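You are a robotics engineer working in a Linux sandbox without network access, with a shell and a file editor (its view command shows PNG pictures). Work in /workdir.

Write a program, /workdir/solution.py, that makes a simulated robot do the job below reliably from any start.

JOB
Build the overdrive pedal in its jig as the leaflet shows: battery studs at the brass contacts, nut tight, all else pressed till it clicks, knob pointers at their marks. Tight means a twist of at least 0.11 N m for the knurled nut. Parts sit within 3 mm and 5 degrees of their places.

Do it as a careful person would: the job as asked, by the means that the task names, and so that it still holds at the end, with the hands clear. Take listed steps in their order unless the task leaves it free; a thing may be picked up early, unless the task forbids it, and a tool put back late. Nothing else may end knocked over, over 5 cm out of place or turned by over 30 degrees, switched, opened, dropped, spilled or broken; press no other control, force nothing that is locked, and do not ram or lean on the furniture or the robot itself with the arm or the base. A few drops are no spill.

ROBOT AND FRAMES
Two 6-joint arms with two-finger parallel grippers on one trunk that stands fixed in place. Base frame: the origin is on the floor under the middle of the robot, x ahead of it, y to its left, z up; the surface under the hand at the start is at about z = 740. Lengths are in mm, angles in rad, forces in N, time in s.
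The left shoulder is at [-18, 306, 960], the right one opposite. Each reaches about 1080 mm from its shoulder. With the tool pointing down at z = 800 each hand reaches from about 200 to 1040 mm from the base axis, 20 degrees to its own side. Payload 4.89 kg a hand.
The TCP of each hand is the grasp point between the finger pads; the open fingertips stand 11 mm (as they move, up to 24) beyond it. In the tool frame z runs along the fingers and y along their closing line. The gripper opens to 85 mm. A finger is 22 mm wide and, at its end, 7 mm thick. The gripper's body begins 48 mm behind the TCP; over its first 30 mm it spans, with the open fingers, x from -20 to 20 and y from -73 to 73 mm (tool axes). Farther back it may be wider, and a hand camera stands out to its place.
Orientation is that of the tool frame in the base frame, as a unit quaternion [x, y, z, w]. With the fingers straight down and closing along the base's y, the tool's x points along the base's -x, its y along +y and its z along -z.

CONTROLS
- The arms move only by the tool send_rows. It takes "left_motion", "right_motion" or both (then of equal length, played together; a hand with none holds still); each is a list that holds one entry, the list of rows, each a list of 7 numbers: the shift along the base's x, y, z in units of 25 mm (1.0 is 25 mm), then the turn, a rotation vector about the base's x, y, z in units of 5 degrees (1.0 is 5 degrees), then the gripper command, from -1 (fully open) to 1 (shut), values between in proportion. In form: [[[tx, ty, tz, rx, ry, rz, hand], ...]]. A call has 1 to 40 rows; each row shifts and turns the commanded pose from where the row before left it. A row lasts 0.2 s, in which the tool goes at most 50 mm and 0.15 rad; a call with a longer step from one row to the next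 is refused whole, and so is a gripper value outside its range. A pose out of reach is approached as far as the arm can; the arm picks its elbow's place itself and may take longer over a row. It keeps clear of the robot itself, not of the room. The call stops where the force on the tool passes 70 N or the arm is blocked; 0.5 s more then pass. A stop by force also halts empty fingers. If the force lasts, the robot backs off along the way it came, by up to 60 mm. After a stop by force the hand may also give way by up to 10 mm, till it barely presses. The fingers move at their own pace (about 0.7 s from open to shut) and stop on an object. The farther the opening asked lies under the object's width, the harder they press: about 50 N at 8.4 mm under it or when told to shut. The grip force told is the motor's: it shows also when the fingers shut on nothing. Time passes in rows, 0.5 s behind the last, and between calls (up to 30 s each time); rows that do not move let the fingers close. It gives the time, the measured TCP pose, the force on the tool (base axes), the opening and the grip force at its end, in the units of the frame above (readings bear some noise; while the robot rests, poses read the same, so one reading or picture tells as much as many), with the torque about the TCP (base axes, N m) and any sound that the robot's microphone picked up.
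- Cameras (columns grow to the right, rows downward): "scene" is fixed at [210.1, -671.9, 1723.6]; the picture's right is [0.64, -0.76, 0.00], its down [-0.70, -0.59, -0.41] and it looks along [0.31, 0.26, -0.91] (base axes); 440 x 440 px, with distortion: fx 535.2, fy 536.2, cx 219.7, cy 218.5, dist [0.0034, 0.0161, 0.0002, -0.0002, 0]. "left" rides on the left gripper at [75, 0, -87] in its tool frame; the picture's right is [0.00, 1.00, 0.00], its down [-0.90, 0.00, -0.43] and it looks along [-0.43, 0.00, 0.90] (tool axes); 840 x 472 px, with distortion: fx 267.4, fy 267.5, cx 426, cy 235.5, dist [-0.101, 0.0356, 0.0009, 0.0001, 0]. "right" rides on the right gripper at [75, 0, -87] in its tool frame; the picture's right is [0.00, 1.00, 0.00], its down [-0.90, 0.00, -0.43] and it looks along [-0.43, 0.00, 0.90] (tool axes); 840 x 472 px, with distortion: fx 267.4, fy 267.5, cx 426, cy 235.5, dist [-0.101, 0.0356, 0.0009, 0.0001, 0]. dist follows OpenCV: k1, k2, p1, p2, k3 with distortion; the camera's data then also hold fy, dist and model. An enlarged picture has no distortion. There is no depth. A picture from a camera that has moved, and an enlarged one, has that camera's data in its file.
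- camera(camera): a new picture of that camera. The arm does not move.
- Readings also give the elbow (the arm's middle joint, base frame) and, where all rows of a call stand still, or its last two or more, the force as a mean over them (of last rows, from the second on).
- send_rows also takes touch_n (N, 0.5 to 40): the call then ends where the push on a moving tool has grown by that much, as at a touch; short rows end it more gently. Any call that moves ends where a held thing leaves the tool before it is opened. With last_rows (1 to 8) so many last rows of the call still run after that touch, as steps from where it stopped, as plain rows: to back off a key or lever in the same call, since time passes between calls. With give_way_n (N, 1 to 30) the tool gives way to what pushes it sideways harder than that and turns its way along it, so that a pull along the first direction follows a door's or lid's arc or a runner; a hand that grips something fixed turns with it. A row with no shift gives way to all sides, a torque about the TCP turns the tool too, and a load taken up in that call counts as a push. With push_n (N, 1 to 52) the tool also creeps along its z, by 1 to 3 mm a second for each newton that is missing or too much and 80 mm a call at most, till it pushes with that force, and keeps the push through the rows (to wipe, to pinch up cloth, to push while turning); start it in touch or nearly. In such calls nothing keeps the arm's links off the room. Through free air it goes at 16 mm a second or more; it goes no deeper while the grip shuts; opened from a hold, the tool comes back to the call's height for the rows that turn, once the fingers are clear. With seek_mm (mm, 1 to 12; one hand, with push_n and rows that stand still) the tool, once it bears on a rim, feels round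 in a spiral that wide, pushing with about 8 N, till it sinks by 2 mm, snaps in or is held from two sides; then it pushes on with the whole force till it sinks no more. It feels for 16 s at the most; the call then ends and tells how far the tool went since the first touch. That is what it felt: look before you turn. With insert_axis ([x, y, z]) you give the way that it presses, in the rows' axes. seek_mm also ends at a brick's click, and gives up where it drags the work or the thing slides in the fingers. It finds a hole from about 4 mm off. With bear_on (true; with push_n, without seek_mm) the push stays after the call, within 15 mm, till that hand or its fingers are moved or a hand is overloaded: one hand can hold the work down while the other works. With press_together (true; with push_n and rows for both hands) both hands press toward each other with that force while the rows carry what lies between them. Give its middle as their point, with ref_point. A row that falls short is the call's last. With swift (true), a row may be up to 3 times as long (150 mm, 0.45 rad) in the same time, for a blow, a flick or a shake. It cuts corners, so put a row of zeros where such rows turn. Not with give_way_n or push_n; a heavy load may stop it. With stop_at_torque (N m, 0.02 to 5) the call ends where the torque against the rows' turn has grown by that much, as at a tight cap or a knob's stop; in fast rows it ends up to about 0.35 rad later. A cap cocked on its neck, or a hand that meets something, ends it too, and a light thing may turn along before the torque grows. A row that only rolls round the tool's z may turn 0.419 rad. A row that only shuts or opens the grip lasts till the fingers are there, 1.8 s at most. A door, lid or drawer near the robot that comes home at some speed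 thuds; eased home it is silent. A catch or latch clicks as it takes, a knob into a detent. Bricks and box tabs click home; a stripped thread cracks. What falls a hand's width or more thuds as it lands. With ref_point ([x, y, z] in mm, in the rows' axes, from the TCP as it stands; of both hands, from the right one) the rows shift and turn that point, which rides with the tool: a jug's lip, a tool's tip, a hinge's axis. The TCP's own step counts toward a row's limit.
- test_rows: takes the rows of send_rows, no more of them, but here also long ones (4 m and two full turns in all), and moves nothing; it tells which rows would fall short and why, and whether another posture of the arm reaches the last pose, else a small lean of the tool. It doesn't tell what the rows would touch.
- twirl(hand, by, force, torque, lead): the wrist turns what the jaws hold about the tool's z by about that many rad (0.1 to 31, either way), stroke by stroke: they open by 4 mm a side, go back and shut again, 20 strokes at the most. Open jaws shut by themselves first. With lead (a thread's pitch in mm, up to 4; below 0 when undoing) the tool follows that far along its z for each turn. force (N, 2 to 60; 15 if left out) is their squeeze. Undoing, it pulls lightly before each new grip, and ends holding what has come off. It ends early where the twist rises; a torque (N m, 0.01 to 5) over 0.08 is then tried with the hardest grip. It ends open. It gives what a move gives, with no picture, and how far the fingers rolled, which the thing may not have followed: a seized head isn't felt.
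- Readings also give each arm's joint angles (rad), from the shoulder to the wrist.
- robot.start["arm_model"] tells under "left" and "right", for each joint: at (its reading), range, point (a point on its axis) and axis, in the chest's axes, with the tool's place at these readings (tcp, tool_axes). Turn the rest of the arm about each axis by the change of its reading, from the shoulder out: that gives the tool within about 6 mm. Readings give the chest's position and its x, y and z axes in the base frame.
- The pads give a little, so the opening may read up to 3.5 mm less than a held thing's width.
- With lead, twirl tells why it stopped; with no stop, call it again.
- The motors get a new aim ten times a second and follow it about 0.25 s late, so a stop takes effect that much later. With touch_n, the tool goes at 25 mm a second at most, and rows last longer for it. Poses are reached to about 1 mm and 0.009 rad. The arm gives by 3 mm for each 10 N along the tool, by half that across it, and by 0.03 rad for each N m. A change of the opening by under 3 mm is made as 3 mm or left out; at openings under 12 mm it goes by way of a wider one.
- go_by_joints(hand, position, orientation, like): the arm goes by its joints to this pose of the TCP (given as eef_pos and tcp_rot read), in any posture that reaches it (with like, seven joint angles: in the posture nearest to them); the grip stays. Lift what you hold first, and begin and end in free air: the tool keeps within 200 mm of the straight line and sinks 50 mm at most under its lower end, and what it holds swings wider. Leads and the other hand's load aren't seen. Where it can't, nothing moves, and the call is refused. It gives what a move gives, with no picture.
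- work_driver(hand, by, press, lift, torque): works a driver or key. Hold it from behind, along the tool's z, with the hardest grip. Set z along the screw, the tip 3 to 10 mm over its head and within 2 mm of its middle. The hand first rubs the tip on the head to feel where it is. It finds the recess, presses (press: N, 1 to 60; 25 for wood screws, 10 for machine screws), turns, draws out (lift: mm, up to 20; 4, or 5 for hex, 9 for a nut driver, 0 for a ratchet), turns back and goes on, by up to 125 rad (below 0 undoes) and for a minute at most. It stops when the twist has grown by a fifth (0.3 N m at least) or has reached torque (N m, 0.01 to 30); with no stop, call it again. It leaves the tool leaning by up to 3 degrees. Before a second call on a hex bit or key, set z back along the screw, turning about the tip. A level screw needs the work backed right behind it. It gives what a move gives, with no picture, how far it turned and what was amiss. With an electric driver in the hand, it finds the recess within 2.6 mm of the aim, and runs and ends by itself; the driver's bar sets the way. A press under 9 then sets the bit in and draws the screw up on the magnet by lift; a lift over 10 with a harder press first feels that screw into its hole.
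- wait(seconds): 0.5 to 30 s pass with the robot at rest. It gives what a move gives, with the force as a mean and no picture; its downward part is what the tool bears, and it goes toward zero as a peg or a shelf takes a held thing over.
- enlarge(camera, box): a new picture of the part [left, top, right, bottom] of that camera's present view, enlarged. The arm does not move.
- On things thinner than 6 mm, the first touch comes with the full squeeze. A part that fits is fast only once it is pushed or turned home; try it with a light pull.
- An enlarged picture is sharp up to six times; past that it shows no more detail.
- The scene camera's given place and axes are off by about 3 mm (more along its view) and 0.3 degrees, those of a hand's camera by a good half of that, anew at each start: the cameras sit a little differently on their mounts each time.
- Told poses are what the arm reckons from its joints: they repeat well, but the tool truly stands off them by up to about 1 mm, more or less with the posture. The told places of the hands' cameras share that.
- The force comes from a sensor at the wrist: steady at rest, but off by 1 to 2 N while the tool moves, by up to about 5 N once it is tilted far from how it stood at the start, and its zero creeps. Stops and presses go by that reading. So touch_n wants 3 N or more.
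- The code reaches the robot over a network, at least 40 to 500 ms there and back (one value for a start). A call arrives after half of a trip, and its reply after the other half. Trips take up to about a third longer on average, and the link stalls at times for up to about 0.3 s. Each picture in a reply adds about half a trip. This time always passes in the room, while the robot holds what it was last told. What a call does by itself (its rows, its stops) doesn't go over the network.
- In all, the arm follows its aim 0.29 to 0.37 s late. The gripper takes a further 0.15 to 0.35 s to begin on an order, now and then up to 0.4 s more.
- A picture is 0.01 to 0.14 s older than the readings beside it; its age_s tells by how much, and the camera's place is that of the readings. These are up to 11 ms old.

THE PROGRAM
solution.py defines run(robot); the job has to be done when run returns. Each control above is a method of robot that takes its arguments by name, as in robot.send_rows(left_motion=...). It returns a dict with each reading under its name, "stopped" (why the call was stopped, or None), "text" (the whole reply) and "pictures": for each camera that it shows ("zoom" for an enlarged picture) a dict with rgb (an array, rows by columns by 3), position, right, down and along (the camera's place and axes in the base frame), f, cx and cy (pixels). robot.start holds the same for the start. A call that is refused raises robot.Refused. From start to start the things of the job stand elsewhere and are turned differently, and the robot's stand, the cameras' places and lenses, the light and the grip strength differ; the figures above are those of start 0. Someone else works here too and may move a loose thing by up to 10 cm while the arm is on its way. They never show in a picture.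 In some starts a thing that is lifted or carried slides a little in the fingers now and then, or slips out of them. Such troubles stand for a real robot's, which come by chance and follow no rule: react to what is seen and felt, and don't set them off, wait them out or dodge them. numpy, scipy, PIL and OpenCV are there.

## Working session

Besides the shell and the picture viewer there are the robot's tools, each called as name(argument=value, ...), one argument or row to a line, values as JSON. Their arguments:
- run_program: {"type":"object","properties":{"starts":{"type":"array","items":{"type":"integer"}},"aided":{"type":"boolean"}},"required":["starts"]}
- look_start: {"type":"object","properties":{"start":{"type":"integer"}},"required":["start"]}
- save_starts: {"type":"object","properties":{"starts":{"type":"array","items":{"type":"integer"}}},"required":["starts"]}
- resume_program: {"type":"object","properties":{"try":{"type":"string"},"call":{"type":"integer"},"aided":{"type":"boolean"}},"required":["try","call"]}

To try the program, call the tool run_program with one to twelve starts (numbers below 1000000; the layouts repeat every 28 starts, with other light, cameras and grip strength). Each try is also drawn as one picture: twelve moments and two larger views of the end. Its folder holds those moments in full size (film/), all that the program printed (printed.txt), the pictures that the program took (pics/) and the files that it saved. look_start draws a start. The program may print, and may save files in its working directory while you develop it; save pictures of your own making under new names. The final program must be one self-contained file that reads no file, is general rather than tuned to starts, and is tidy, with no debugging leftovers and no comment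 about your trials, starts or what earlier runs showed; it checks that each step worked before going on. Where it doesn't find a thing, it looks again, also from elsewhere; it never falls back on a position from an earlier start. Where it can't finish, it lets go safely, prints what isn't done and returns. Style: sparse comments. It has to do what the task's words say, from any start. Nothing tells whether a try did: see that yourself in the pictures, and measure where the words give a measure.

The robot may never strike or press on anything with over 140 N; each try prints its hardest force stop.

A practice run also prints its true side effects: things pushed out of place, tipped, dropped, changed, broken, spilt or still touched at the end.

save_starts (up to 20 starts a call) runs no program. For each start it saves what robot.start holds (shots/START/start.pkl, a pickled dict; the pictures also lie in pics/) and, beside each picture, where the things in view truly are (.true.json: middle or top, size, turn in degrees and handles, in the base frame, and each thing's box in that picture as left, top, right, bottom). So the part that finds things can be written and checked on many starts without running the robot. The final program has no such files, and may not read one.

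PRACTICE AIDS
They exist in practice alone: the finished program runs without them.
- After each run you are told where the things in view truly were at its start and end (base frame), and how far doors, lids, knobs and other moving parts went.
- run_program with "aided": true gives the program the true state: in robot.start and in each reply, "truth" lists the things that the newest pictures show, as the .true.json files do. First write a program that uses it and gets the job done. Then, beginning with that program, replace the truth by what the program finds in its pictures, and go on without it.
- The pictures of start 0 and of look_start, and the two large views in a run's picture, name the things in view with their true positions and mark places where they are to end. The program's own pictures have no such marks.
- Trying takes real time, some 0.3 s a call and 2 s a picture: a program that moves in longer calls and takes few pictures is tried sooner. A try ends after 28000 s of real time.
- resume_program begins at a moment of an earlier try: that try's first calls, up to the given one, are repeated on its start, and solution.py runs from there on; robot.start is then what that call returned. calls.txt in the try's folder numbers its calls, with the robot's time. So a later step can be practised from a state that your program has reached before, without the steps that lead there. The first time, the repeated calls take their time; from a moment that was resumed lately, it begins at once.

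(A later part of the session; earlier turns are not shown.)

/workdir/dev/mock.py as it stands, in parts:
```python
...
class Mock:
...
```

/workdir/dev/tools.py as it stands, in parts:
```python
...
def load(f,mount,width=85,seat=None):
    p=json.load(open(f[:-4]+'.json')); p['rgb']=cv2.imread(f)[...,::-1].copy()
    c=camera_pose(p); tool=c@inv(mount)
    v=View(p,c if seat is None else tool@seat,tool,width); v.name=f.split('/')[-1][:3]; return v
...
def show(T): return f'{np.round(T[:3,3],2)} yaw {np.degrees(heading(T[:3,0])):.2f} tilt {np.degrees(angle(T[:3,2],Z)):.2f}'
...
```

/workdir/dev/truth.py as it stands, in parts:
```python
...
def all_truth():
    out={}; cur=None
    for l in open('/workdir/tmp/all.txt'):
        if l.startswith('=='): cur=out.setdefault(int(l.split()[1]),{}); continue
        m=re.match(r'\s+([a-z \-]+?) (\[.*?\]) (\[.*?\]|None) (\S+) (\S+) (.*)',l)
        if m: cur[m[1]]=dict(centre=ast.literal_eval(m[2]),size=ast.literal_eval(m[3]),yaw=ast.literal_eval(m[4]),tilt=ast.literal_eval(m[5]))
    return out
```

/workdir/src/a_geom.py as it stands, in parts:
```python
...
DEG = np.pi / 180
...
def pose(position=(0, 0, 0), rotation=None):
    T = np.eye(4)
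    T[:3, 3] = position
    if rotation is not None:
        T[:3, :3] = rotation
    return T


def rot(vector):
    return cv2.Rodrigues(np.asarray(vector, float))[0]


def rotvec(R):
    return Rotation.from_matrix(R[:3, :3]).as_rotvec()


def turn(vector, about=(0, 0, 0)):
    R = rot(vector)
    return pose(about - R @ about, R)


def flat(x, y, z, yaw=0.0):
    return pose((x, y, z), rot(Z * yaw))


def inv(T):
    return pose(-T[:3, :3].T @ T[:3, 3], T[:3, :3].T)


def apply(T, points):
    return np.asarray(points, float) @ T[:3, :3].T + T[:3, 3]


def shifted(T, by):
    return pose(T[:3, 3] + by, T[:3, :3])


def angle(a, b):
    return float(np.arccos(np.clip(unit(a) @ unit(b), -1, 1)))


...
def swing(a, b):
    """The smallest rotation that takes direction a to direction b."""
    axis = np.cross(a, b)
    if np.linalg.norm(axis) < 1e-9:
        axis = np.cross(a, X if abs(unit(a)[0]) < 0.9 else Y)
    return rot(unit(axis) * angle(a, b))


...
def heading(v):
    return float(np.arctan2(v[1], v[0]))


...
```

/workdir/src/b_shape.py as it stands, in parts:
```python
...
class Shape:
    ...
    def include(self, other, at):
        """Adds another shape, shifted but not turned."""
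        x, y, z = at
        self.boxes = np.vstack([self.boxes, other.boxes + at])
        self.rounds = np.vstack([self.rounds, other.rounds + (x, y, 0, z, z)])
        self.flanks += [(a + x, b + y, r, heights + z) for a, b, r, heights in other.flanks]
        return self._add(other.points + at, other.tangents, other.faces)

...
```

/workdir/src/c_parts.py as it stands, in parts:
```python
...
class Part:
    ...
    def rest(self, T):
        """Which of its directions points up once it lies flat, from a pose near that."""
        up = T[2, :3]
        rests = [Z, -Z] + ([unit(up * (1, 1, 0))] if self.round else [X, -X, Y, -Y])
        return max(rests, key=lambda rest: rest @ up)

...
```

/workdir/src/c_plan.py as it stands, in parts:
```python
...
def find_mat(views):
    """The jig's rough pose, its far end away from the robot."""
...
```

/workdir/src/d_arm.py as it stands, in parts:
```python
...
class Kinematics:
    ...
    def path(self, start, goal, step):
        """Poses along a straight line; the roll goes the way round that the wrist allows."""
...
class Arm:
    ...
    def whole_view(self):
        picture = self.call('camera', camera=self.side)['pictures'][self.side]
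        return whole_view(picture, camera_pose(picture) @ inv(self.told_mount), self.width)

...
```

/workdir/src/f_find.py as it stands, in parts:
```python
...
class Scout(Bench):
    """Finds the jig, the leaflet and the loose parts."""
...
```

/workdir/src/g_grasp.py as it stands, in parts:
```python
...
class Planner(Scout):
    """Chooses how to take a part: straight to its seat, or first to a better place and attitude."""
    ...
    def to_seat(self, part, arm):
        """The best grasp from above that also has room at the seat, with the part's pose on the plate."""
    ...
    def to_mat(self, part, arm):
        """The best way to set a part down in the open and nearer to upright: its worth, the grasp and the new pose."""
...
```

```bash
cd /workdir && cat build.py py dev/tools.py dev/data.py dev/calib.py dev/truth.py dev/mock.py dev/mkres.py dev/e3.py dev/phys.py
```

```text
import glob,sys
s=''.join(open(f).read() for f in sorted(glob.glob('src/*.py')))
for f in sys.argv[1:]: s+='\n'+open(f).read()
open('solution.py','w').write(s)
#!/bin/bash
cd /workdir; PYTHONPATH=$PYTHONPATH:/workdir exec python3 "$@"
import sys,json,glob,time
sys.path.insert(0,'/workdir')
from solution import *
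def load(f,mount,width=85,seat=None):
    p=json.load(open(f[:-4]+'.json')); p['rgb']=cv2.imread(f)[...,::-1].copy()
    c=camera_pose(p); tool=c@inv(mount)
    v=View(p,c if seat is None else tool@seat,tool,width); v.name=f.split('/')[-1][:3]; return v
def draw(view,items,zoom=1.0,pad=12,gamma=0.7,size=None):
    im=(255*(view.rgb[...,::-1]/255.)**gamma).astype(np.uint8)
    trs=[]
    for it in items:
        t=Trace(view,it[0],it[1],it[2] if len(it)>2 else ())
        if len(t.points): t.lay(it[1]); trs.append(t)
    if trs:
        uv=np.vstack([t.uv for t in trs]); lo=np.maximum(uv.min(0)-pad,0).astype(int); hi=(uv.max(0)+pad).astype(int)
    else: lo=np.array([0,0]); hi=np.array(im.shape[1::-1])
    im=im[lo[1]:hi[1],lo[0]:hi[0]]
    if size: zoom=size/max(im.shape[:2])
    im=cv2.resize(im,None,fx=zoom,fy=zoom,interpolation=cv2.INTER_CUBIC)
    for k,t in enumerate(trs):
        for u in t.uv:
            q=((u-lo+0.5)*zoom-0.5)*16; cv2.circle(im,(int(q[0]),int(q[1])),14,[(255,0,255),(0,255,0),(0,128,255)][k%3],-1,cv2.LINE_AA,4)
    return im
def sheet(ims,out,cols):
    H=max(i.shape[0] for i in ims);W=max(i.shape[1] for i in ims)
    ims=[cv2.copyMakeBorder(i,0,H-i.shape[0]+2,0,W-i.shape[1]+2,0) for i in ims]
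    while len(ims)%cols: ims.append(np.zeros_like(ims[0]))
    cv2.imwrite(out,np.vstack([np.hstack(ims[i:i+cols]) for i in range(0,len(ims),cols)]))
def show(T): return f'{np.round(T[:3,3],2)} yaw {np.degrees(heading(T[:3,0])):.2f} tilt {np.degrees(angle(T[:3,2],Z)):.2f}'
def refine_dims(make,P,T,views,free,its=6,reach=(1.5,1.2,1,0.8,0.6,0.6)):
    P=dict(P)
    for it in range(its):
        s=make(P); T=fit(s,T,views,[reach[it]],prior=(pose(T[:3,3],swing(T[:3,2],Z)@T[:3,:3]),(20,20,0.001,.001,.001,.4),np.eye(3)))
        H=np.eye(len(free)+3)*0.5; g=np.zeros(len(free)+3)
        for v in views:
            eye=apply(inv(T),v.eye); p0,t0=s.edges(eye)
            tr=Trace(v,s,T)
            if len(tr.points)<4: continue
            idx=[int(np.argmin(np.abs(p0-p).sum(1))) for p in tr.points]
            off,st=tr.search(T,reach[it]); pull=tr.pull()
            J=[]
            for k in free:
                Q=dict(P); Q[k]+=1e-4; p1,_=make(Q).edges(eye)
                J.append((((p1-p0)[idx]/1e-4)@T[:3,:3].T*pull).sum(1))
            J=np.column_stack(J+[pull[:,0],pull[:,1],np.cross(tr.world-T[:3,3],pull)[:,2]]); W=J.T*trust(off,st,reach[it]*1.5); H+=W@J; g+=W@off
        d=np.linalg.solve(H,g)
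        for k,x in zip(free,d): P[k]+=x
        T=shifted(turn(Z*d[-1],T[:3,3])@T,(d[-3],d[-2],0))
    return P,T
import glob,re,ast,json,pickle
from dev.tools import *
def dataset(n,run='014'):
    d=f'/workdir/runs/{run}_start{n}'; st=pickle.load(open(f'/workdir/shots/{n%28}/start.pkl','rb'))
    class R: start=st
    A=Arm(R,'right',dict(st))
    files=[f for f in sorted(glob.glob(d+'/pics/*.png')) if not f.split('/')[-1].startswith('000')]
    L=[l for l in open(d+'/printed.txt')]; P=[l for l in L if l.startswith('PIC')]
    out=dict(wide=[],tile=[],jig=[],part={},arm=A)
    assert len(P)==len(files),(len(P),len(files))
    for l,f in zip(P,files):
        tag=l.split()[1]
        if tag=='wide':
            p=json.load(open(f[:-4]+'.json')); p['rgb']=cv2.imread(f)[...,::-1].copy(); v=whole_view(p,camera_pose(p)@inv(A.told_mount),85)
        else: v=load(f,A.told_mount)
        v.file=f
        if tag=='part':
            t=ast.literal_eval(l[l.index('{'):l.rindex('}')+1]); out['part'].setdefault(t['name'],[t,[]])[1].append(v)
        else: out[tag].append(v)
    T=[l for l in L if l.startswith('TRUTH')]
    from dev.truth import all_truth
    out['truth']=ast.literal_eval(T[0][6:]) if T else all_truth()[n]
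    t=out['truth']['pedal base plate']; out['J']=flat(*t['centre'][:2],751,t['yaw']*DEG)
    return out
SETS=[0,2,4,5,6,8,9,11,12,14,16,19]
from dev.data import *
import pickle,os
NAMES=['circuit board','amplifier chip','block battery','pedal cover','knurled nut','foot switch cap','red knob','blue knob','yellow knob']
def ready(n):
    D=dataset(n); A=D['arm']; J=D['J']
    if len(D['jig'])>=2: J,m=adjust_mount(jig_shape(),J,D['jig'],A.mount)
    else: m=A.mount
    for v in D['tile']+D['wide']+[v for t,vs in D['part'].values() for v in vs]: v.camera=v.tool@m
    D['J']=J; D['mount']=m
    return D
def best_tiles(D,c):
    out=[]
    for k in (0,6):
        def m(v):
            uv=v.project(np.array(c,float))[0]; return np.minimum(uv,np.array(v.rgb.shape[1::-1])-uv).min()
        out.append(max(D['tile'][k:k+6],key=m))
    return out
def scout(D):
    B=Scout(D['arm'].robot); B.jig=D['J']; B.leaflet=find_leaflet(D['wide'],B.jig); return B
import re,ast,numpy as np
def all_truth():
    out={}; cur=None
    for l in open('/workdir/tmp/all.txt'):
        if l.startswith('=='): cur=out.setdefault(int(l.split()[1]),{}); continue
        m=re.match(r'\s+([a-z \-]+?) (\[.*?\]) (\[.*?\]|None) (\S+) (\S+) (.*)',l)
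        if m: cur[m[1]]=dict(centre=ast.literal_eval(m[2]),size=ast.literal_eval(m[3]),yaw=ast.literal_eval(m[4]),tilt=ast.literal_eval(m[5]))
    return out
# kinematic stand-in for the robot: perfect tracking, blank pictures
import pickle,numpy as np,copy
from scipy.spatial.transform import Rotation as Ro
from dev.truth import all_truth
class Mock:
    class Refused(Exception): pass
    def __init__(s,n):
        s.start=pickle.load(open(f'/workdir/shots/{n}/start.pkl','rb')); s.r={k:v for k,v in s.start.items() if k!='pictures'}
        T=all_truth()[n]; s.start['truth']=[dict(v,name=k) for k,v in T.items()]; s.n=0
    def send_rows(s,**k):
        for side in ('left','right'):
            for row in k.get(side+'_motion',[[]])[0]:
                assert np.linalg.norm(row[:3])<=2.001 and (np.linalg.norm(row[3:6])*np.pi/36<=0.1501 or np.linalg.norm(row[:3])<1e-6),row
                s.r[side+'_eef_pos']=np.array(s.r[side+'_eef_pos'])+25*np.array(row[:3])
                s.r[side+'_tcp_rot']=(Ro.from_rotvec(np.array(row[3:6])*np.pi/36)*Ro.from_quat(s.r[side+'_tcp_rot'])).as_quat()
                s.r[side+'_grip_width']=42.5*(1-row[6]); s.r['t']+=0.2
        s.r['t']=round(s.r['t']+0.7,1); s.n+=1
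        return dict(s.r)
    def camera(s,camera): return dict(s.r,pictures={camera:s.start['pictures'][camera],'zoom':s.start['pictures'][camera]})
    def enlarge(s,camera,box): return s.camera(camera)
# usage: ./py dev/mkres.py START -> writes dev/_res.py with the start data that a resumed try lacks
import sys,pickle,numpy as np
s=pickle.load(open(f'/workdir/shots/{sys.argv[1]}/start.pkl','rb'))
def pl(o):
    if isinstance(o,dict): return {k:pl(v) for k,v in o.items() if k!='rgb'}
    if isinstance(o,(list,tuple,np.ndarray)): return [pl(v) for v in o]
    if isinstance(o,np.generic): return o.item()
    return o
d={k:pl(s[k]) for k in ('arm_model','pictures','chest position','chest axes')}
open('/workdir/dev/_res.py','w').write('RES='+repr(d)+'''
def patch(robot):
    print('start keys',[k for k in robot.start])
    for k,v in RES.items():
        if k=='pictures' or k not in robot.start: robot.start[k]=v
    for c in ('left','right'): robot.start['pictures'][c]['rgb']=np.zeros((472,840,3),np.uint8)
def show(T): return f'{np.round(T[:3,3],2)} yaw {np.degrees(heading(T[:3,0])):.1f} tilt {np.degrees(angle(T[:3,2],Z)):.1f}'
def extra(r):
    return ' | '.join(l for l in r['text'].split('\\n') if not l.startswith(('left','right_','chest','t:','right joints')))+f" [t {r['t']} F {r['right_wrist_force']} M {r['right_moment']} w {r['right_grip_width']} ff {r['right_finger_force']}]"
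''')
print(list(s.keys()))
def run(robot):
    patch(robot)
    rd=dict(robot.start); A=Arm(robot,'right',rd); A.mount=pose((76.22,.14,-87.78),A.mount[:3,:3]); A.grip=1
    J=flat(516.8,-520.5,751.2,-90.1*DEG)
    def rel(): return np.round(apply(inv(J),apply(A.tool,Z*fingertip(A.width))),2), round(rd['right_joint angles'][-1],2)
    def roll(a,step=0.4,**k):
        n=int(np.ceil(abs(a)/step)); T=A.aim
        return A.send([T@turn(Z*a*(i+1)/n) for i in range(n)],**k)
    q=lambda: rd['right_joint angles'][-1]
    print('start',rel())
    total=0; z0=rel()[0][2]-1.5
    centre=A.tool[:3,3].copy()
    def regrip():
        A.aim=shifted(A.tool,-Z*0.3*A.force[2])
        A.set_width(33); A.aim=A.tool
        roll(-2.9-q()); A.aim=A.tool
        A.move(pose((centre[0],centre[1],751.2+max(z0-total/6.283*1.5+2.5,36)+23.5),hand_axes(heading(-A.aim[:3,0]))))
        r=A.set_width(0); print('grip',rel(),extra(r))
    for k in range(10):
        q0=q()
        left=z0-total/6.283*1.5-32.5
        if left>2.4:
            r=roll(2.9-q0,push_n=6,stop_at_torque=0.12); print('fwd',k,rel(),extra(r))
        else:
            while q()<2.85:
                r=roll(min(1.5,2.9-q()),step=0.1,push_n=6,stop_at_torque=0.08); print('  slow',rel(),extra(r))
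                if r['stopped']: break
        total+=q()-q0; print('turns',total/6.283,'nut at',z0-total/6.283*1.5)
        if r['stopped']: break
        regrip()
    for i in range(16):
        if q()>2.8: regrip()
        r=roll(0.04,push_n=6); 
        M=[r['right_moment'][2]]+[A.call('wait',seconds=0.5)['right_moment'][2] for _ in range(1)]
        print(i,rel(),M,extra(r))
        if np.mean(M)>0.4 or 'heard' in r['text']: break
    r=A.set_width(33); print(extra(r))
    r=A.move(shifted(A.aim,Z*60)); print(extra(r))
    A.view(J[:3,3]+Z*30,50)
    print([t for t in rd['truth'] if t['name'] in ('knurled nut','pedal cover','circuit board')])
import time
def show(T): return f'{np.round(T[:3,3],2)} yaw {np.degrees(heading(T[:3,0])):.1f} tilt {np.degrees(angle(T[:3,2],Z)):.1f}'
def extra(r):
    return ' | '.join(l for l in r['text'].split('\n') if not l.startswith(('left','right_','chest','t:','right joints')))+f" [t {r['t']} F {r['right_wrist_force']} w {r['right_grip_width']} ff {r['right_finger_force']}]"
def run(robot):
    rd=dict(robot.start); L,A=Arm(robot,'left',rd),Arm(robot,'right',rd)
    TR={t['name']:t for t in robot.start['truth']}
    def tp(n):
        for t in rd.get('truth',[]): TR[t['name']]=t
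        t=TR[n]; return flat(*t['centre'][:2],t['foot_top_z'][0],t['yaw']*DEG)
    L.move(pose((450,150,1080),hand_axes(0)),step=48)
    J=tp('pedal base plate'); jig=jig_shape(); V=[]
    for yaw,sl,lean in ((-70,35,5),(0,5,-10),(70,35,5)):
        A.move(A.viewpoint(J[:3,3],220,yaw*DEG,sl*DEG,lean*DEG)); V.append(A.view(J[:3,3],85))
    J,A.mount=adjust_mount(jig,J,V,A.mount); print('jig',show(J),np.round(A.mount[:3,3],2))
    built=jig_shape()
    def go(*g,**k):
        r=A.move(*g,**k); A.aim=shifted(A.aim,(A.tool-A.aim)[:3,3]*0.6); return r
    plan=[('circuit board',board_shape(),(0,-14.3,0),(0,0,12),(0,-17.5,8),18,X,6.5,45),
          ('amplifier chip',chip_shape(),(0,0,0),(0,1.3,16.5),(0,0,3.5),20,X,3,14),
          ('block battery',battery_shape(),(-1,0,0),(-1,-43.8,4.5),(1,0,11.5),46,X,11,30),
          ('pedal cover',cover_shape(),(0,0,0),(0,0,4.5),(0,0,17),56,X,51,70),
          ('knurled nut',nut_shape(),(0,0,0),(0,-17.5,32.5),(0,0,1.5),25,X,23,18),
          ('foot switch cap',cap_shape(),(0,0,0),(0,-17.5,46),(0,0,2),21,X,9,16),
          ('red knob',knob_shape(),(0,0,0),(-15,46,33.5),(0,0,4),16.3,Y,13,14),
          ('blue knob',knob_shape(),(0,0,0),(15,46,33.5),(0,0,4),16.3,Y,13,14),
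          ('yellow knob',knob_shape(),(0,0,0),(0,20,33.5),(0,0,4),16.3,X,13,14)]
    for n,shape,off,seat,gp,w,ax,travel,rad in plan:
        print('=====',n,rd['t'])
        rnd=n in('knurled nut','foot switch cap')
        for attempt in range(3):
            T0=tp(n); T=T0@pose(off); S=J@pose(seat)
            if rnd: T[:3,:3]=S[:3,:3]
            best=None
            for s in (1,-1):
              for sy in ((0,np.pi) if 'chip' in n else (0,)):
                G=pose(np.array(gp)+Z*fingertip(w),np.column_stack([np.cross(ax*s,-Z),ax*s,-Z])); S2=S@turn(Z*sy)
                if A.kin.reaches(T@G) and A.kin.reaches(S2@G):
                    c=abs(A.kin.inverse(T@G)[5])+abs(A.kin.inverse(S2@G)[5])
                    if best is None or c<best[0]: best=(c,G,S2)
            _,G,S=best
            A.grip=1-(w+9)/42.5
            go(shifted(A.aim,Z*max(0,850-A.aim[2,3])),shifted(T@G,Z*(850-(T@G)[2,3])),shifted(T@G,Z*40))
            v=A.view(apply(T,shape.points.mean(0)),rad)
            if np.abs(tp(n)-T0).max()<2: break
            print('moved')
        T=fit(shape,T,[v],[3,2,1.2,.7],prior=(T,(3,3,.3,.01,.01,.05),np.eye(3))); print('seen',show(T),support(shape,T,[v]))
        go(shifted(T@G,Z*12)); r=go(T@G,touch_n=8,step=5)
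        r=A.set_width(0); print('grip',extra(r)); H=inv(A.tool)@T
        up=max(850,(S@G)[2,3]+travel+20)
        go(shifted(A.aim,Z*(up-A.aim[2,3])),shifted(S@G,Z*(up-(S@G)[2,3])),shifted(S@G,Z*(travel+5)))
        v=A.view(apply(A.tool@H,shape.points.mean(0)),max(rad,45))
        P=fit(shape,v.tool@H,[v],[2,1.2,.7],prior=(v.tool@H,(2,.3,.5,.01,.05,.02),v.tool[:3,:3])); H2=inv(v.tool)@P
        print('held shift',show(inv(H)@H2),support(shape,P,[v]))
        J2=fit(built,J,[v],[1.5,1,.6],others=[(shape,P)],prior=(J,(.7,.7,.2,.002,.002,.005),np.eye(3))); print('jig shift',show(inv(J)@J2),support(built,J2,[v],[(shape,P)]))
        S=J2@inv(J)@S
        if rnd: S=S@turn(Z*heading((inv(S)@P)[:3,0]))
        goal=S@inv(H2); A.aim=A.tool
        def rel(): return show(inv(S)@A.tool@H2)
        r=go(shifted(goal,Z*(travel+2))); print('hover',rel())
        r=A.move(shifted(goal,-Z*2),touch_n=6,step=2.5); print('touch',rel(),extra(r))
        if 'nut' in n:
            r=A.send([A.aim]*3,push_n=8); print('push',rel(),extra(r))
            for i in range(3):
                r=A.call('twirl',hand='right',by=31,force=20,torque=0.15,lead=1.5); A.aim=A.tool; print('twirl',rel(),extra(r))
                if (inv(S)@A.tool@H2)[2,3]<1: break
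            A.grip=1-(w+6)/42.5
        else:
            for f in (15,45):
                r=A.send([A.aim]*5,push_n=f); print('push',f,rel(),extra(r))
            A.set_width(w+5)
        go(shifted(A.aim,Z*45))
        v=A.view(S[:3,3]+Z*5,max(rad,30))
        P=fit(shape,S,[v],[3,2,1.2,.7],others=[(built,J2)],prior=(S,(.3,.3,5,.05,.05,.05),np.eye(3))); print('final',show(inv(J2)@P),support(shape,P,[v],[(built,J2)]),[t for t in rd['truth'] if t['name']==n])
        built.include(shape,np.array(seat))
    go(shifted(A.aim,Z*50))
```

View /workdir/start0/pics/000_left.png

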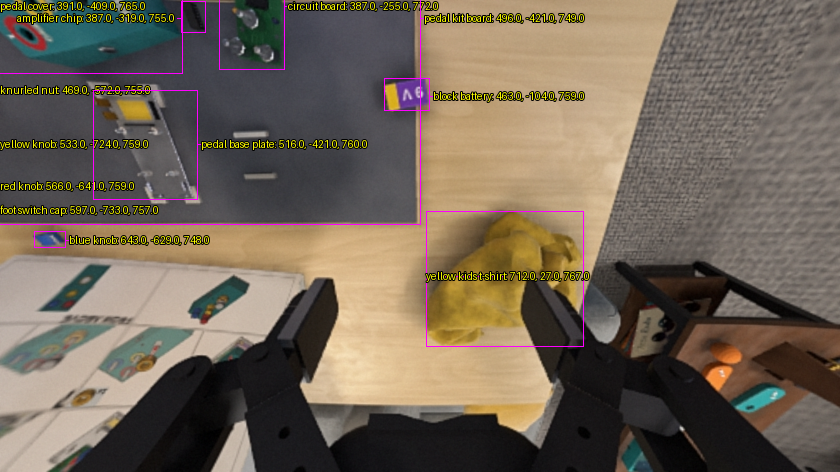

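```bash
cd /workdir && ls runs shots/0 shots/0/pics && cat shots/0/pics/000_scene.true.json | python3 -c "
import json,sys
d=json.load(sys.stdin)
for t in (d if isinstance(d,list) else d.get('things',d)): print(t)
" | head -30; cat tmp/t12.py; ls tmp/*.pkl
```

```text
runs:
003_start1
004_start1
005_start7
006_start0
006_start8
007_start15
008_start7
009_start23
010_start23
011_start23
012_start23
013_start23
014_start0
014_start11
014_start12
014_start14
014_start16
014_start19
014_start2
014_start4
014_start5
014_start6
014_start8
014_start9

shots/0:
pics
start.pkl

shots/0/pics:
000_left.json
000_left.png
000_left.true.json
000_right.json
000_right.png
000_right.true.json
000_scene.json
000_scene.png
000_scene.true.json
{'name': 'block battery', 'centre': [463.0, -104.0, 759.0], 'size': [46.0, 26.0, 17.0], 'yaw': -81.0, 'tilt': 0, 'foot_top_z': [751.0, 768.0], 'box': [78, 156, 104, 177]}
{'name': 'circuit board', 'centre': [387.0, -255.0, 772.0], 'size': [46.0, 81.0, 43.0], 'yaw': -102.0, 'tilt': 0, 'foot_top_z': [751.0, 794.0], 'box': [94, 215, 141, 258]}
{'name': 'amplifier chip', 'centre': [387.0, -319.0, 755.0], 'size': [20.0, 9.0, 9.0], 'yaw': -177.0, 'tilt': 0, 'foot_top_z': [751.0, 760.0], 'box': [136, 250, 146, 262]}
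{'name': 'pedal cover', 'centre': [391.0, -409.0, 765.0], 'size': [56.0, 126.0, 28.0], 'yaw': -165.0, 'tilt': 0, 'foot_top_z': [751.0, 779.0], 'box': [140, 253, 214, 311]}
{'name': 'knurled nut', 'centre': [469.0, -572.0, 755.0], 'size': [25.0, 25.0, 9.0], 'yaw': -180.0, 'tilt': 0, 'foot_top_z': [751.0, 760.0], 'box': [264, 299, 278, 314]}
{'name': 'foot switch cap', 'centre': [597.0, -733.0, 757.0], 'size': [21.0, 21.0, 12.0], 'yaw': 104.0, 'tilt': 0, 'foot_top_z': [751.0, 763.0], 'box': [376, 303, 389, 315]}
{'name': 'red knob', 'centre': [566.0, -641.0, 759.0], 'size': [16.0, 16.0, 16.0], 'yaw': 105.0, 'tilt': 0, 'foot_top_z': [751.0, 767.0], 'box': [327, 285, 337, 295]}
{'name': 'yellow knob', 'centre': [533.0, -724.0, 759.0], 'size': [16.0, 16.0, 16.0], 'yaw': -20.0, 'tilt': 0, 'foot_top_z': [751.0, 767.0], 'box': [354, 326, 365, 337]}
{'name': 'blue knob', 'centre': [643.0, -629.0, 748.0], 'size': [16.0, 16.0, 16.0], 'yaw': 94.0, 'tilt': 90, 'foot_top_z': [738.0, 758.0], 'box': [343, 252, 354, 265]}
{'name': 'yellow kids t-shirt', 'centre': [712.0, 27.0, 767.0], 'corners': [[603.0, 30.0, 743.0], [780.0, -80.0, 784.0], [846.0, 6.0, 746.0], [678.0, 153.0, 745.0]], 'top_z': 827.0, 'own_corners': [[643.0, 43.0, 741.0], [778.0, 137.0, 747.0], [788.0, 1.0, 742.0], [710.0, 14.0, 741.0]], 'lies_open': 0.2, 'neck': [774.0, -1.0, 746.0], 'box': [78, 18, 185, 96]}
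{'name': 'pedal base plate', 'centre': [516.0, -421.0, 760.0], 'size': [56.0, 126.0, 18.0], 'yaw': -90.0, 'tilt': 0, 'foot_top_z': [751.0, 769.0], 'box': [193, 210, 255, 273]}
{'name': 'pedal kit board', 'centre': [496.0, -421.0, 749.0], 'size': [660.0, 250.0, 18.0], 'yaw': -90.0, 'tilt': 0, 'foot_top_z': [740.0, 758.0], 'box': [57, 118, 396, 379]}
from dev.calib import *
LONG=dict(zip(['board','chip','battery','cover','nut','cap','red knob','blue knob','yellow knob'],NAMES))
P=kit(); ims=[]; rng=np.random.default_rng(1)
for n in SETS:
    D=ready(n); J=D['J']; mat=mat_shape().include(jig_shape(),(0,0,0)); B=scout(D); t=D['truth'].get('pedal leaflet'); t and print(n,'leaflet',np.round(B.leaflet[:2,3]-t['centre'][:2]),end='; ')
    for p in P:
        if LONG[p.name] not in D['part'] or (len(sys.argv)>1 and not any(a in p.name for a in sys.argv[1:])): continue
        t,V=D['part'][LONG[p.name]]; c=np.array(t['centre']); t0=time.time()
        e,T=B.match(p,V,c+rng.uniform(-3,3,3),6); p.pose=T
        print(n,p.name,len(V),np.round(p.centre-c,1),'yaw %.1f/%.0f tilt %.1f/%.0f'%(np.degrees(heading(T[:3,0])),t['yaw'],np.degrees(angle(T[:3,2],Z)),t['tilt']),'e %.0f sup %.2f'%(e,support(p.shape,T,V,[(mat,J)],.4)[0]),'%.1fs'%(time.time()-t0))
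        ims+=[draw(v,[(p.shape,T,[(mat,J)])],size=230) for v in V]
sheet(ims,'tmp/m.png',8)
tmp/cal8.pkl
tmp/poses0.pkl
tmp/poses11.pkl
tmp/poses12.pkl
tmp/poses14.pkl
tmp/poses16.pkl
tmp/poses19.pkl
tmp/poses2.pkl
tmp/poses4.pkl
tmp/poses9.pkl
```

```bash
cd /workdir && python3 - <<'E'
import pickle
d=pickle.load(open('tmp/poses4.pkl','rb')); print(type(d), d if not isinstance(d,dict) else {k:(v.shape if hasattr(v,'shape') else v) for k,v in d.items()})
E
./py - <<'E'
from dev.truth import all_truth
A=all_truth()
for n,t in A.items():
    print(n, t.get('pedal base plate',{}).get('centre'), t.get('pedal base plate',{}).get('yaw'), t.get('pedal leaflet'), [k for k in ['circuit board','amplifier chip','block battery','pedal cover','knurled nut','foot switch cap','red knob','blue knob','yellow knob'] if k not in t])
E
```

```text
<class 'dict'> {'board': (4, 4), 'chip': (4, 4), 'battery': (4, 4), 'cover': (4, 4), 'nut': (4, 4), 'cap': (4, 4), 'red knob': (4, 4), 'blue knob': (4, 4), 'yellow knob': (4, 4)}
0 [516.0, -421.0, 760.0] -90.0 None []
1 [466.0, -471.0, 760.0] -90.0 {'centre': [754.0, -471.0, 873.0], 'size': [420.0, 193.0, 265.0], 'yaw': -80.0, 'tilt': 0} []
2 [566.0, -421.0, 760.0] -90.0 {'centre': [849.0, -377.0, 873.0], 'size': [420.0, 193.0, 265.0], 'yaw': -72.0, 'tilt': 0} []
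3 [516.0, -421.0, 760.0] -90.0 {'centre': [791.0, -548.0, 873.0], 'size': [420.0, 193.0, 265.0], 'yaw': -103.0, 'tilt': 0} []
4 [769.0, -39.0, 760.0] -45.0 {'centre': [947.0, 169.0, 873.0], 'size': [420.0, 193.0, 265.0], 'yaw': -39.0, 'tilt': 0} []
5 [516.0, -471.0, 760.0] -90.0 None []
6 [516.0, -421.0, 760.0] -90.0 None []
7 [466.0, -521.0, 760.0] -90.0 {'centre': [753.0, -534.0, 873.0], 'size': [420.0, 193.0, 265.0], 'yaw': -82.0, 'tilt': 0} []
8 [516.0, -521.0, 760.0] -90.0 {'centre': [791.0, -494.0, 873.0], 'size': [420.0, 193.0, 265.0], 'yaw': -76.0, 'tilt': 0} []
9 [516.0, -521.0, 760.0] -90.0 None []
10 [769.0, -39.0, 760.0] -45.0 {'centre': [946.0, 133.0, 873.0], 'size': [420.0, 193.0, 265.0], 'yaw': -45.0, 'tilt': 0} []
11 [769.0, 103.0, 760.0] -45.0 {'centre': [1010.0, 264.0, 873.0], 'size': [420.0, 193.0, 265.0], 'yaw': -38.0, 'tilt': 0} []
12 [466.0, -21.0, 760.0] -90.0 {'centre': [736.0, -24.0, 873.0], 'size': [420.0, 193.0, 265.0], 'yaw': -94.0, 'tilt': 0} []
13 [769.0, -39.0, 760.0] -45.0 None []
14 [466.0, -521.0, 760.0] -90.0 {'centre': [751.0, -611.0, 873.0], 'size': [420.0, 193.0, 265.0], 'yaw': -91.0, 'tilt': 0} []
15 None None None []
16 None None None []
17 [769.0, -39.0, 760.0] -45.0 {'centre': [1013.0, 110.0, 873.0], 'size': [420.0, 193.0, 265.0], 'yaw': -45.0, 'tilt': 0} []
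18 [516.0, -471.0, 760.0] -90.0 None []
19 None None None []
20 [566.0, -421.0, 760.0] -90.0 None []
21 [616.0, -421.0, 760.0] -90.0 None []
22 [769.0, 32.0, 760.0] -45.0 {'centre': [960.0, 254.0, 873.0], 'size': [420.0, 193.0, 265.0], 'yaw': -32.0, 'tilt': 0} []
23 [516.0, -521.0, 760.0] -90.0 None []
24 [566.0, -421.0, 760.0] -90.0 None []
25 [769.0, -39.0, 760.0] -45.0 {'centre': [1007.0, 137.0, 873.0], 'size': [420.0, 193.0, 265.0], 'yaw': -35.0, 'tilt': 0} []
26 [769.0, -39.0, 760.0] -45.0 {'centre': [945.0, 156.0, 873.0], 'size': [420.0, 193.0, 265.0], 'yaw': -36.0, 'tilt': 0} []
27 None None {'centre': [768.0, -388.0, 873.0], 'size': [420.0, 193.0, 265.0], 'yaw': -84.0, 'tilt': 0} []
```

```bash
cd /workdir && cat > dev/world.py <<'E'
# true layout as model poses
import pickle,os
from dev.tools import *
from dev.truth import all_truth
LONG=dict(zip(['board','chip','battery','cover','nut','cap','red knob','blue knob','yellow knob'],['circuit board','amplifier chip','block battery','pedal cover','knurled nut','foot switch cap','red knob','blue knob','yellow knob']))
TR=all_truth()
def true_jig(n):
    t=TR[n]
    if 'pedal base plate' in t: p=t['pedal base plate']; return flat(*p['centre'][:2],751,p['yaw']*DEG)
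    p=t['pedal kit board']; return flat(*p['centre'][:2],751,p['yaw']*DEG)@pose(Y*20)
def true_leaflet(n):
    p=TR[n].get('pedal leaflet')
    return flat(*p['centre'][:2],740,p['yaw']*DEG) if p else shifted(true_jig(n)@pose(Y*275),-Z*11)
def true_parts(n,parts):
    f=f'/workdir/tmp/poses{n}.pkl'; known=pickle.load(open(f,'rb')) if os.path.exists(f) else {}
    for p in parts:
        t=TR[n][LONG[p.name]]
        if t['tilt'] and known.get(p.name) is not None: p.pose=known[p.name]; continue
        R=rot(Z*t['yaw']*DEG)@rot(X*(t['tilt'] or 0)*DEG)
        p.pose=pose(np.array(t['centre'])-R@p.shape.centre,R)
        if not t['tilt']: p.pose[2,3]=751 if p.pose[2,3]>746 and p.pose[2,3]<753 else p.pose[2,3]
E
cat > tmp/t20.py <<'E'
from dev.world import *
from dev.mock import Mock
for n in map(int,sys.argv[1:]):
    B=Planner(Mock(n)); B.jig=B.plate=true_jig(n); B.leaflet=true_leaflet(n); true_parts(n,B.parts)
    B.arm=min(B.arms,key=lambda a:np.linalg.norm(a.kin.base-B.jig[:3,3]))
    out=[]
    for p in B.parts:
        t0=time.time(); log=''
        for k in range(4):
            done=False
            for arm in sorted(B.arms,key=lambda a:a is not B.arm):
                r=B.to_seat(p,arm)
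                if r: log+=f'{arm.side[0]}S(o{r[0].opening-r[0].width:.1f})'; done=True; B.arm=arm; break
            if done: break
            for arm in sorted(B.arms,key=lambda a:a is not B.arm):
                r=B.to_mat(p,arm)
                if r:
                    w,g,P=r; T=p.pose@g.tool
                    log+=f'{arm.side[0]}M(tilt {np.degrees(angle(p.pose[:3,2],Z)):.0f}>{np.degrees(angle(P[:3,2],Z)):.0f} w{w:.1f} lean {np.degrees(angle(T[:3,2],-Z)):.0f}>{np.degrees(angle((P@g.tool)[:3,2],-Z)):.0f} o{g.opening-g.width:.1f})'
                    p.pose=turn(rotvec(swing(P[:3,:3]@p.rest(P),Z)),apply(P,p.shape.centre))@P
                    p.pose=shifted(p.pose,Z*(751-apply(p.pose,p.shape.points)[:,2].min())); B.arm=arm
                    break
            else: log+='FAIL'; break
        p.fitted=True; B.built.include(p.shape,p.seat[:3,3])
        out.append(f'{p.name[:4]} {log} {time.time()-t0:.1f}s' if log!='rS(o10.5)' or time.time()-t0>2 else '.')
    print(n,' | '.join(out),flush=True)
E
python3 build.py && (./py tmp/t20.py 0 1 2 3 4 5 6 7 8 9 10 11 12 13 > tmp/o1.txt 2>&1 & ./py tmp/t20.py 14 15 16 17 18 19 20 21 22 23 24 25 26 27 > tmp/o2.txt 2>&1; wait; cat tmp/o1.txt tmp/o2.txt)
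```

```text
0 . | . | . | . | . | . | . | blue rM(tilt 89>90 w-8.6 lean 1>0 o10.5)rM(tilt 90>16 w8.7 lean 12>62 o10.5)rS(o10.5) 2.3s | .
1 . | . | . | . | . | . | . | . | .
2 . | . | . | . | . | . | . | . | .
3 . | . | . | . | . | cap rS(o6.5) 0.3s | . | . | .
4 . | chip rM(tilt 179>90 w-10.4 lean 66>24 o10.5)rM(tilt 90>12 w10.1 lean 48>30 o10.5)rS(o10.5) 1.1s | . | . | . | cap rM(tilt 0>0 w9.4 lean 12>12 o10.5)rS(o10.5) 1.5s | . | blue rM(tilt 178>107 w-11.2 lean 54>19 o10.5)rM(tilt 90>16 w8.7 lean 12>62 o10.5)rS(o10.5) 2.4s | yell rM(tilt 0>0 w11.3 lean 6>6 o10.5)rS(o10.5) 1.0s
5 . | . | . | . | nut rM(tilt 44>0 w6.7 lean 10>42 o10.5)rS(o10.5) 6.1s | . | . | . | .
6 . | chip FAIL 5.6s | . | . | . | cap rM(tilt 30>11 w10.3 lean 24>5 o4.5)rS(o10.5) 1.8s | . | . | .
7 . | chip rM(tilt 0>0 w11.4 lean 0>0 o10.5)rS(o10.5) 1.0s | . | . | . | . | . | . | .
8 . | . | . | . | . | cap rM(tilt 180>95 w-11.9 lean 66>19 o8.5)rM(tilt 90>11 w9.1 lean 18>61 o10.5)rS(o10.5) 3.0s | . | . | .
9 boar rM(tilt 15>0 w11.4 lean 9>6 o10.5)rS(o10.5) 0.7s | chip rM(tilt 0>0 w11.4 lean 0>0 o10.5)rS(o10.5) 1.0s | . | . | . | cap rS(o4.5) 0.3s | . | . | .
10 . | . | . | . | . | . | . | blue rM(tilt 0>0 w11.3 lean 12>12 o10.5)rS(o10.5) 1.0s | yell rM(tilt 0>0 w11.3 lean 12>12 o10.5)rS(o10.5) 1.1s
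11 boar lS(o10.5) 0.4s | chip lS(o10.5) 0.5s | batt lS(o10.5) 0.2s | cove lS(o10.5) 0.1s | . | cap rM(tilt 177>95 w-11.8 lean 57>25 o6.5)rM(tilt 90>11 w9.1 lean 18>61 o10.5)rS(o10.5) 2.8s | red  lS(o10.5) 0.4s | blue lM(tilt 0>0 w10.6 lean 30>30 o10.5)lS(o10.5) 1.1s | yell lM(tilt 0>0 w10.6 lean 30>30 o10.5)lS(o10.5) 1.2s
12 . | chip FAIL 3.8s | . | cove FAIL 0.3s | nut rM(tilt 88>26 w9.1 lean 58>4 o6.5)rS(o10.5) 1.5s | cap rS(o6.5) 0.3s | . | . | .
13 . | . | . | . | . | cap rM(tilt 0>0 w9.0 lean 24>24 o10.5)rS(o10.5) 1.5s | . | blue rM(tilt 0>0 w11.0 lean 18>18 o10.5)rS(o10.5) 1.1s | .
14 . | chip rS(o8.5) 0.4s | . | . | . | . | . | . | yell rM(tilt 86>8 w9.4 lean 68>10 o10.5)rS(o10.5) 1.1s
Traceback (most recent call last):
  File "/workdir/tmp/t20.py", line 4, in <module>
    B=Planner(Mock(n)); B.jig=B.plate=true_jig(n); B.leaflet=true_leaflet(n); true_parts(n,B.parts)
                                      ~~~~~~~~^^^
  File "/workdir/dev/world.py", line 10, in true_jig
    p=t['pedal kit board']; return flat(*p['centre'][:2],751,p['yaw']*DEG)@pose(Y*20)
      ~^^^^^^^^^^^^^^^^^^^
KeyError: 'pedal kit board'
```

```bash
cd /workdir && grep -A14 -E '^== (15|16|19|27)\b' tmp/all.txt | cut -c1-150 | grep -iE '==|pedal'; cat > tmp/t21.py <<'E'
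from dev.world import *
import pickle
for n in range(28):
    st=pickle.load(open(f'/workdir/shots/{n}/start.pkl','rb'))
    class R: start=st
    B=Scout(R); t0=time.time()
    wide=[whole_view(st['pictures'][arm.side], arm.tool, arm.width) for arm in B.arms]+[whole_view(st['pictures']['scene'], pose(Z * 9000), 0)]
    T=find_mat(wide)
    try: J=true_jig(n); print(n,np.round((inv(J)@T)[:3,3]),round(np.degrees(heading((inv(J)@T)[:3,0]))),'%.1fs'%(time.time()-t0))
    except KeyError: print(n,'?',show(T))
E
./py tmp/t21.py
```

```text
== 15 [472.8, -38.2, 993.1] [-0.001, 1.0, 0.0, 0.0] [350.3, -898.4, 1064.2] [0.0, 1.0, 0.0, 0.0] [  112.2 -1288.6  1146.3] [-0.0, 0.2, 960.0]
    pedal cover [574.0, -621.0, 765.0] [56.0, 126.0, 28.0] 11.0 0 [751.0, 779.0]
== 16 [560.3, -9.0, 1076.6] [0.0, 1.0, 0.0, 0.0] [310.2, -782.0, 1024.9] [-0.001, 1.0, -0.001, 0.0] [ 132.4 -520.7 1818.9] [0.0, 0.1, 959.9]
    pedal cover [501.0, -305.0, 765.0] [56.0, 126.0, 28.0] 171.0 0 [751.0, 779.0]
== 17 [688.0, 232.3, 1017.1] [0.0, 1.0, 0.001, 0.001] [570.0, -372.0, 1014.1] [0.0, 1.0, 0.0, 0.0] [ 626.4 -213.5 1752. ] [-0.0, -0.1, 959.9]
== 19 [534.5, 169.3, 1082.7] [0.0, 1.0, 0.0, 0.0] [533.3, -392.5, 1075.7] [0.0, 1.0, 0.0, 0.001] [ 910.  -647.6 1589.4] [-0.1, -0.1, 960.0]
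    pedal cover [776.0, -177.0, 765.0] [56.0, 126.0, 28.0] 111.0 0 [751.0, 779.0]
== 20 [560.6, -5.6, 1011.5] [-0.001, 1.0, 0.0, 0.0] [432.6, -485.3, 995.0] [0.0, 1.0, 0.0, 0.0] [  179.1 -1003.9  1452.7] [-0.1, -0.1, 959.9]
== 27 [554.7, -81.7, 1012.9] [0.0, 1.0, 0.0, 0.0] [316.2, -788.7, 1077.5] [0.0, 1.0, 0.0, 0.0] [  330.  -1213.5  1360. ] [0.1, -0.0, 960.0]
    pedal cover [454.0, -570.0, 765.0] [56.0, 126.0, 28.0] 82.0 0 [751.0, 779.0]
    pedal leaflet [768.0, -388.0, 873.0] [420.0, 193.0, 265.0] -84.0 0 [740.0, 1005.0]
0 [ 4. -6.  0.] 0 0.7s
1 [-1. -1.  0.] 0 0.7s
2 [-1.  4.  0.] 0 0.8s
3 [-1. -1.  0.] 0 0.7s
4 [1. 0. 0.] 0 0.7s
5 [ 4. -1.  0.] 0 0.8s
6 [ 4. -1.  0.] 0 0.7s
7 [ 4. -1.  0.] 0 0.7s
8 [-1. -1.  0.] 0 0.8s
9 [-1. -1.  0.] 0 0.7s
10 [1. 0. 0.] 0 0.7s
11 [-1. -5.  0.] 0 0.7s
12 [-1. -1.  0.] 0 0.7s
13 [1. 0. 0.] 0 0.7s
14 [ 4. -6.  0.] 0 0.7s
15 ? [ 515. -465.  751.] yaw -90.00 tilt 0.00
16 ? [ 465. -420.  751.] yaw -90.00 tilt 0.00
17 [1. 0. 0.] 0 0.7s
18 [-1. -1.  0.] 0 0.8s
19 ? [770. -45. 751.] yaw -45.00 tilt 0.00
20 [-1. -6.  0.] 0 0.7s
21 [-1. -1.  0.] 0 0.7s
22 [-1. -4.  0.] 0 0.7s
23 [ 4. -1.  0.] 0 0.8s
24 [-1. -1.  0.] 0 0.7s
25 [ 5. -4.  0.] 0 0.7s
26 [ 5. -4.  0.] 0 0.7s
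27 ? [ 510. -475.  751.] yaw -90.00 tilt 0.00
```

```bash
cd /workdir && python3 - <<'E'
s=open('dev/world.py').read()
s=s.replace("    p=t['pedal kit board']; return flat(*p['centre'][:2],751,p['yaw']*DEG)@pose(Y*20)","    x,y,a={15:(516,-471,-90),16:(466,-421,-90),19:(769,-39,-45),27:(516,-471,-90)}[n]; return flat(x,y,751,a*DEG)")
open('dev/world.py','w').write(s)
E
./py tmp/t20.py 15 16 17 18 19 20 21 22 23 24 25 26 27 > tmp/o2.txt 2>&1; cat tmp/o2.txt
cat > tmp/t22.py <<'E'
from dev.world import *
from dev.mock import Mock
for n in (6,12,9):
    B=Planner(Mock(n)); B.jig=B.plate=true_jig(n); B.leaflet=true_leaflet(n); true_parts(n,B.parts)
    print(n,'leaflet',show(inv(B.jig)@B.leaflet))
    for p in B.parts: print('  ',p.name,np.round(apply(inv(B.jig),p.centre)),show(inv(B.jig)@p.pose).split(']')[1],TR[n][LONG[p.name]]['tilt'])
E
./py tmp/t22.py
```

```text
15 . | . | . | . | . | . | . | . | .
16 . | . | . | . | nut rM(tilt 33>13 w9.7 lean 3>17 o6.5)rS(o10.5) 1.7s | . | . | . | .
17 . | . | . | . | . | . | . | blue rM(tilt 0>0 w11.3 lean 6>6 o10.5)rS(o10.5) 1.0s | yell rM(tilt 0>0 w11.3 lean 12>12 o10.5)rS(o10.5) 1.1s
18 boar rM(tilt 12>0 w11.4 lean 6>6 o10.5)rS(o10.5) 1.2s | . | . | . | . | . | . | . | .
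19 . | chip rM(tilt 90>24 w9.1 lean 6>60 o10.5)rS(o10.5) 0.9s | . | . | . | cap rM(tilt 0>11 w8.4 lean 30>19 o6.5)rS(o10.5) 2.4s | . | . | yell rM(tilt 0>0 w11.3 lean 6>6 o10.5)rS(o10.5) 1.0s
20 . | . | . | . | nut rS(o6.5) 0.3s | . | . | . | .
21 . | . | . | . | . | . | . | . | .
22 boar lS(o10.5) 0.3s | chip lM(tilt 0>0 w11.4 lean 0>0 o6.5)lS(o10.5) 1.4s | batt lS(o10.5) 0.2s | cove lS(o10.5) 0.1s | . | . | . | blue rM(tilt 0>0 w11.0 lean 18>18 o10.5)rS(o10.5) 1.1s | yell FAIL 5.0s
23 . | . | . | . | . | . | . | . | .
24 . | . | . | . | . | cap rM(tilt 28>11 w10.3 lean 14>13 o8.5)rS(o10.5) 2.2s | . | . | .
25 . | . | . | . | . | . | . | . | yell rM(tilt 0>0 w11.3 lean 6>6 o10.5)rS(o10.5) 1.1s
26 boar rM(tilt 12>0 w11.4 lean 6>6 o10.5)rS(o10.5) 1.4s | . | . | . | . | cap FAIL 2.9s | . | blue rM(tilt 0>0 w10.6 lean 30>30 o8.5)rS(o10.5) 1.3s | yell rM(tilt 0>0 w11.3 lean 12>12 o10.5)rS(o10.5) 1.2s
27 boar rM(tilt 13>0 w11.4 lean 7>6 o10.5)rS(o10.5) 1.2s | . | . | . | . | . | . | blue rM(tilt 90>90 w-8.6 lean 0>0 o6.5)rM(tilt 90>17 w8.7 lean 6>67 o10.5)rS(o10.5) 2.5s | yell rM(tilt 0>0 w11.0 lean 18>18 o10.5)rS(o10.5) 2.3s
6 leaflet [  0. 275. -11.] yaw 0.00 tilt 0.00
   board [-148.  -48.   23.]  yaw 78.00 tilt 0.00 0
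   chip [ -91. -151.   -7.]  yaw 4.00 tilt 0.00 0
   battery [-172.   57.    9.]  yaw 118.00 tilt 0.00 0
   cover [125.  10.  14.]  yaw -4.00 tilt 0.00 0
   nut [ 141. -101.    4.]  yaw -130.00 tilt 0.00 0
   cap [339.   3.  -1.]  yaw -75.00 tilt 30.00 30
   red knob [210. -10.   8.]  yaw 28.00 tilt 0.00 0
   blue knob [183.  76.   8.]  yaw 69.00 tilt 0.00 0
   yellow knob [269.  59.   8.]  yaw 78.00 tilt 0.00 0
12 leaflet [  3. 270. -11.] yaw -4.00 tilt 0.00
   board [-214. -130.   23.]  yaw 175.00 tilt 0.00 0
   chip [ -33. -158.   -7.]  yaw 90.06 tilt 90.21 90
   battery [-311. -107.    9.]  yaw 132.00 tilt 0.00 0
   cover [ 84. 115.  11.]  yaw 88.54 tilt 17.01 17
   nut [ 153. -156.    1.]  yaw 3.19 tilt 87.94 90
   cap [274. 119.  -5.]  yaw -109.00 tilt 0.00 0
   red knob [210. -53.   8.]  yaw -108.00 tilt 0.00 0
   blue knob [236.  39.   8.]  yaw 143.00 tilt 0.00 0
   yellow knob [303.  -1.   8.]  yaw -28.00 tilt 0.00 0
9 leaflet [  0. 275. -11.] yaw 0.00 tilt 0.00
   board [-234. -148.   22.]  yaw 13.84 tilt 14.54 14
   chip [-98. -13.   4.]  yaw 10.00 tilt 0.00 0
   battery [-311.  -94.    9.]  yaw -147.00 tilt 0.00 0
   cover [107. -86.  14.]  yaw 167.00 tilt 0.00 0
   nut [ 227. -170.   -6.]  yaw -23.15 tilt 1.05 180
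   cap [343.  62.  -5.]  yaw -153.00 tilt 0.00 0
   red knob [135.  20.   8.]  yaw -38.00 tilt 0.00 0
   blue knob [117.  68.   8.]  yaw 126.00 tilt 0.00 0
   yellow knob [276.  34.   8.]  yaw 170.00 tilt 0.00 0
```

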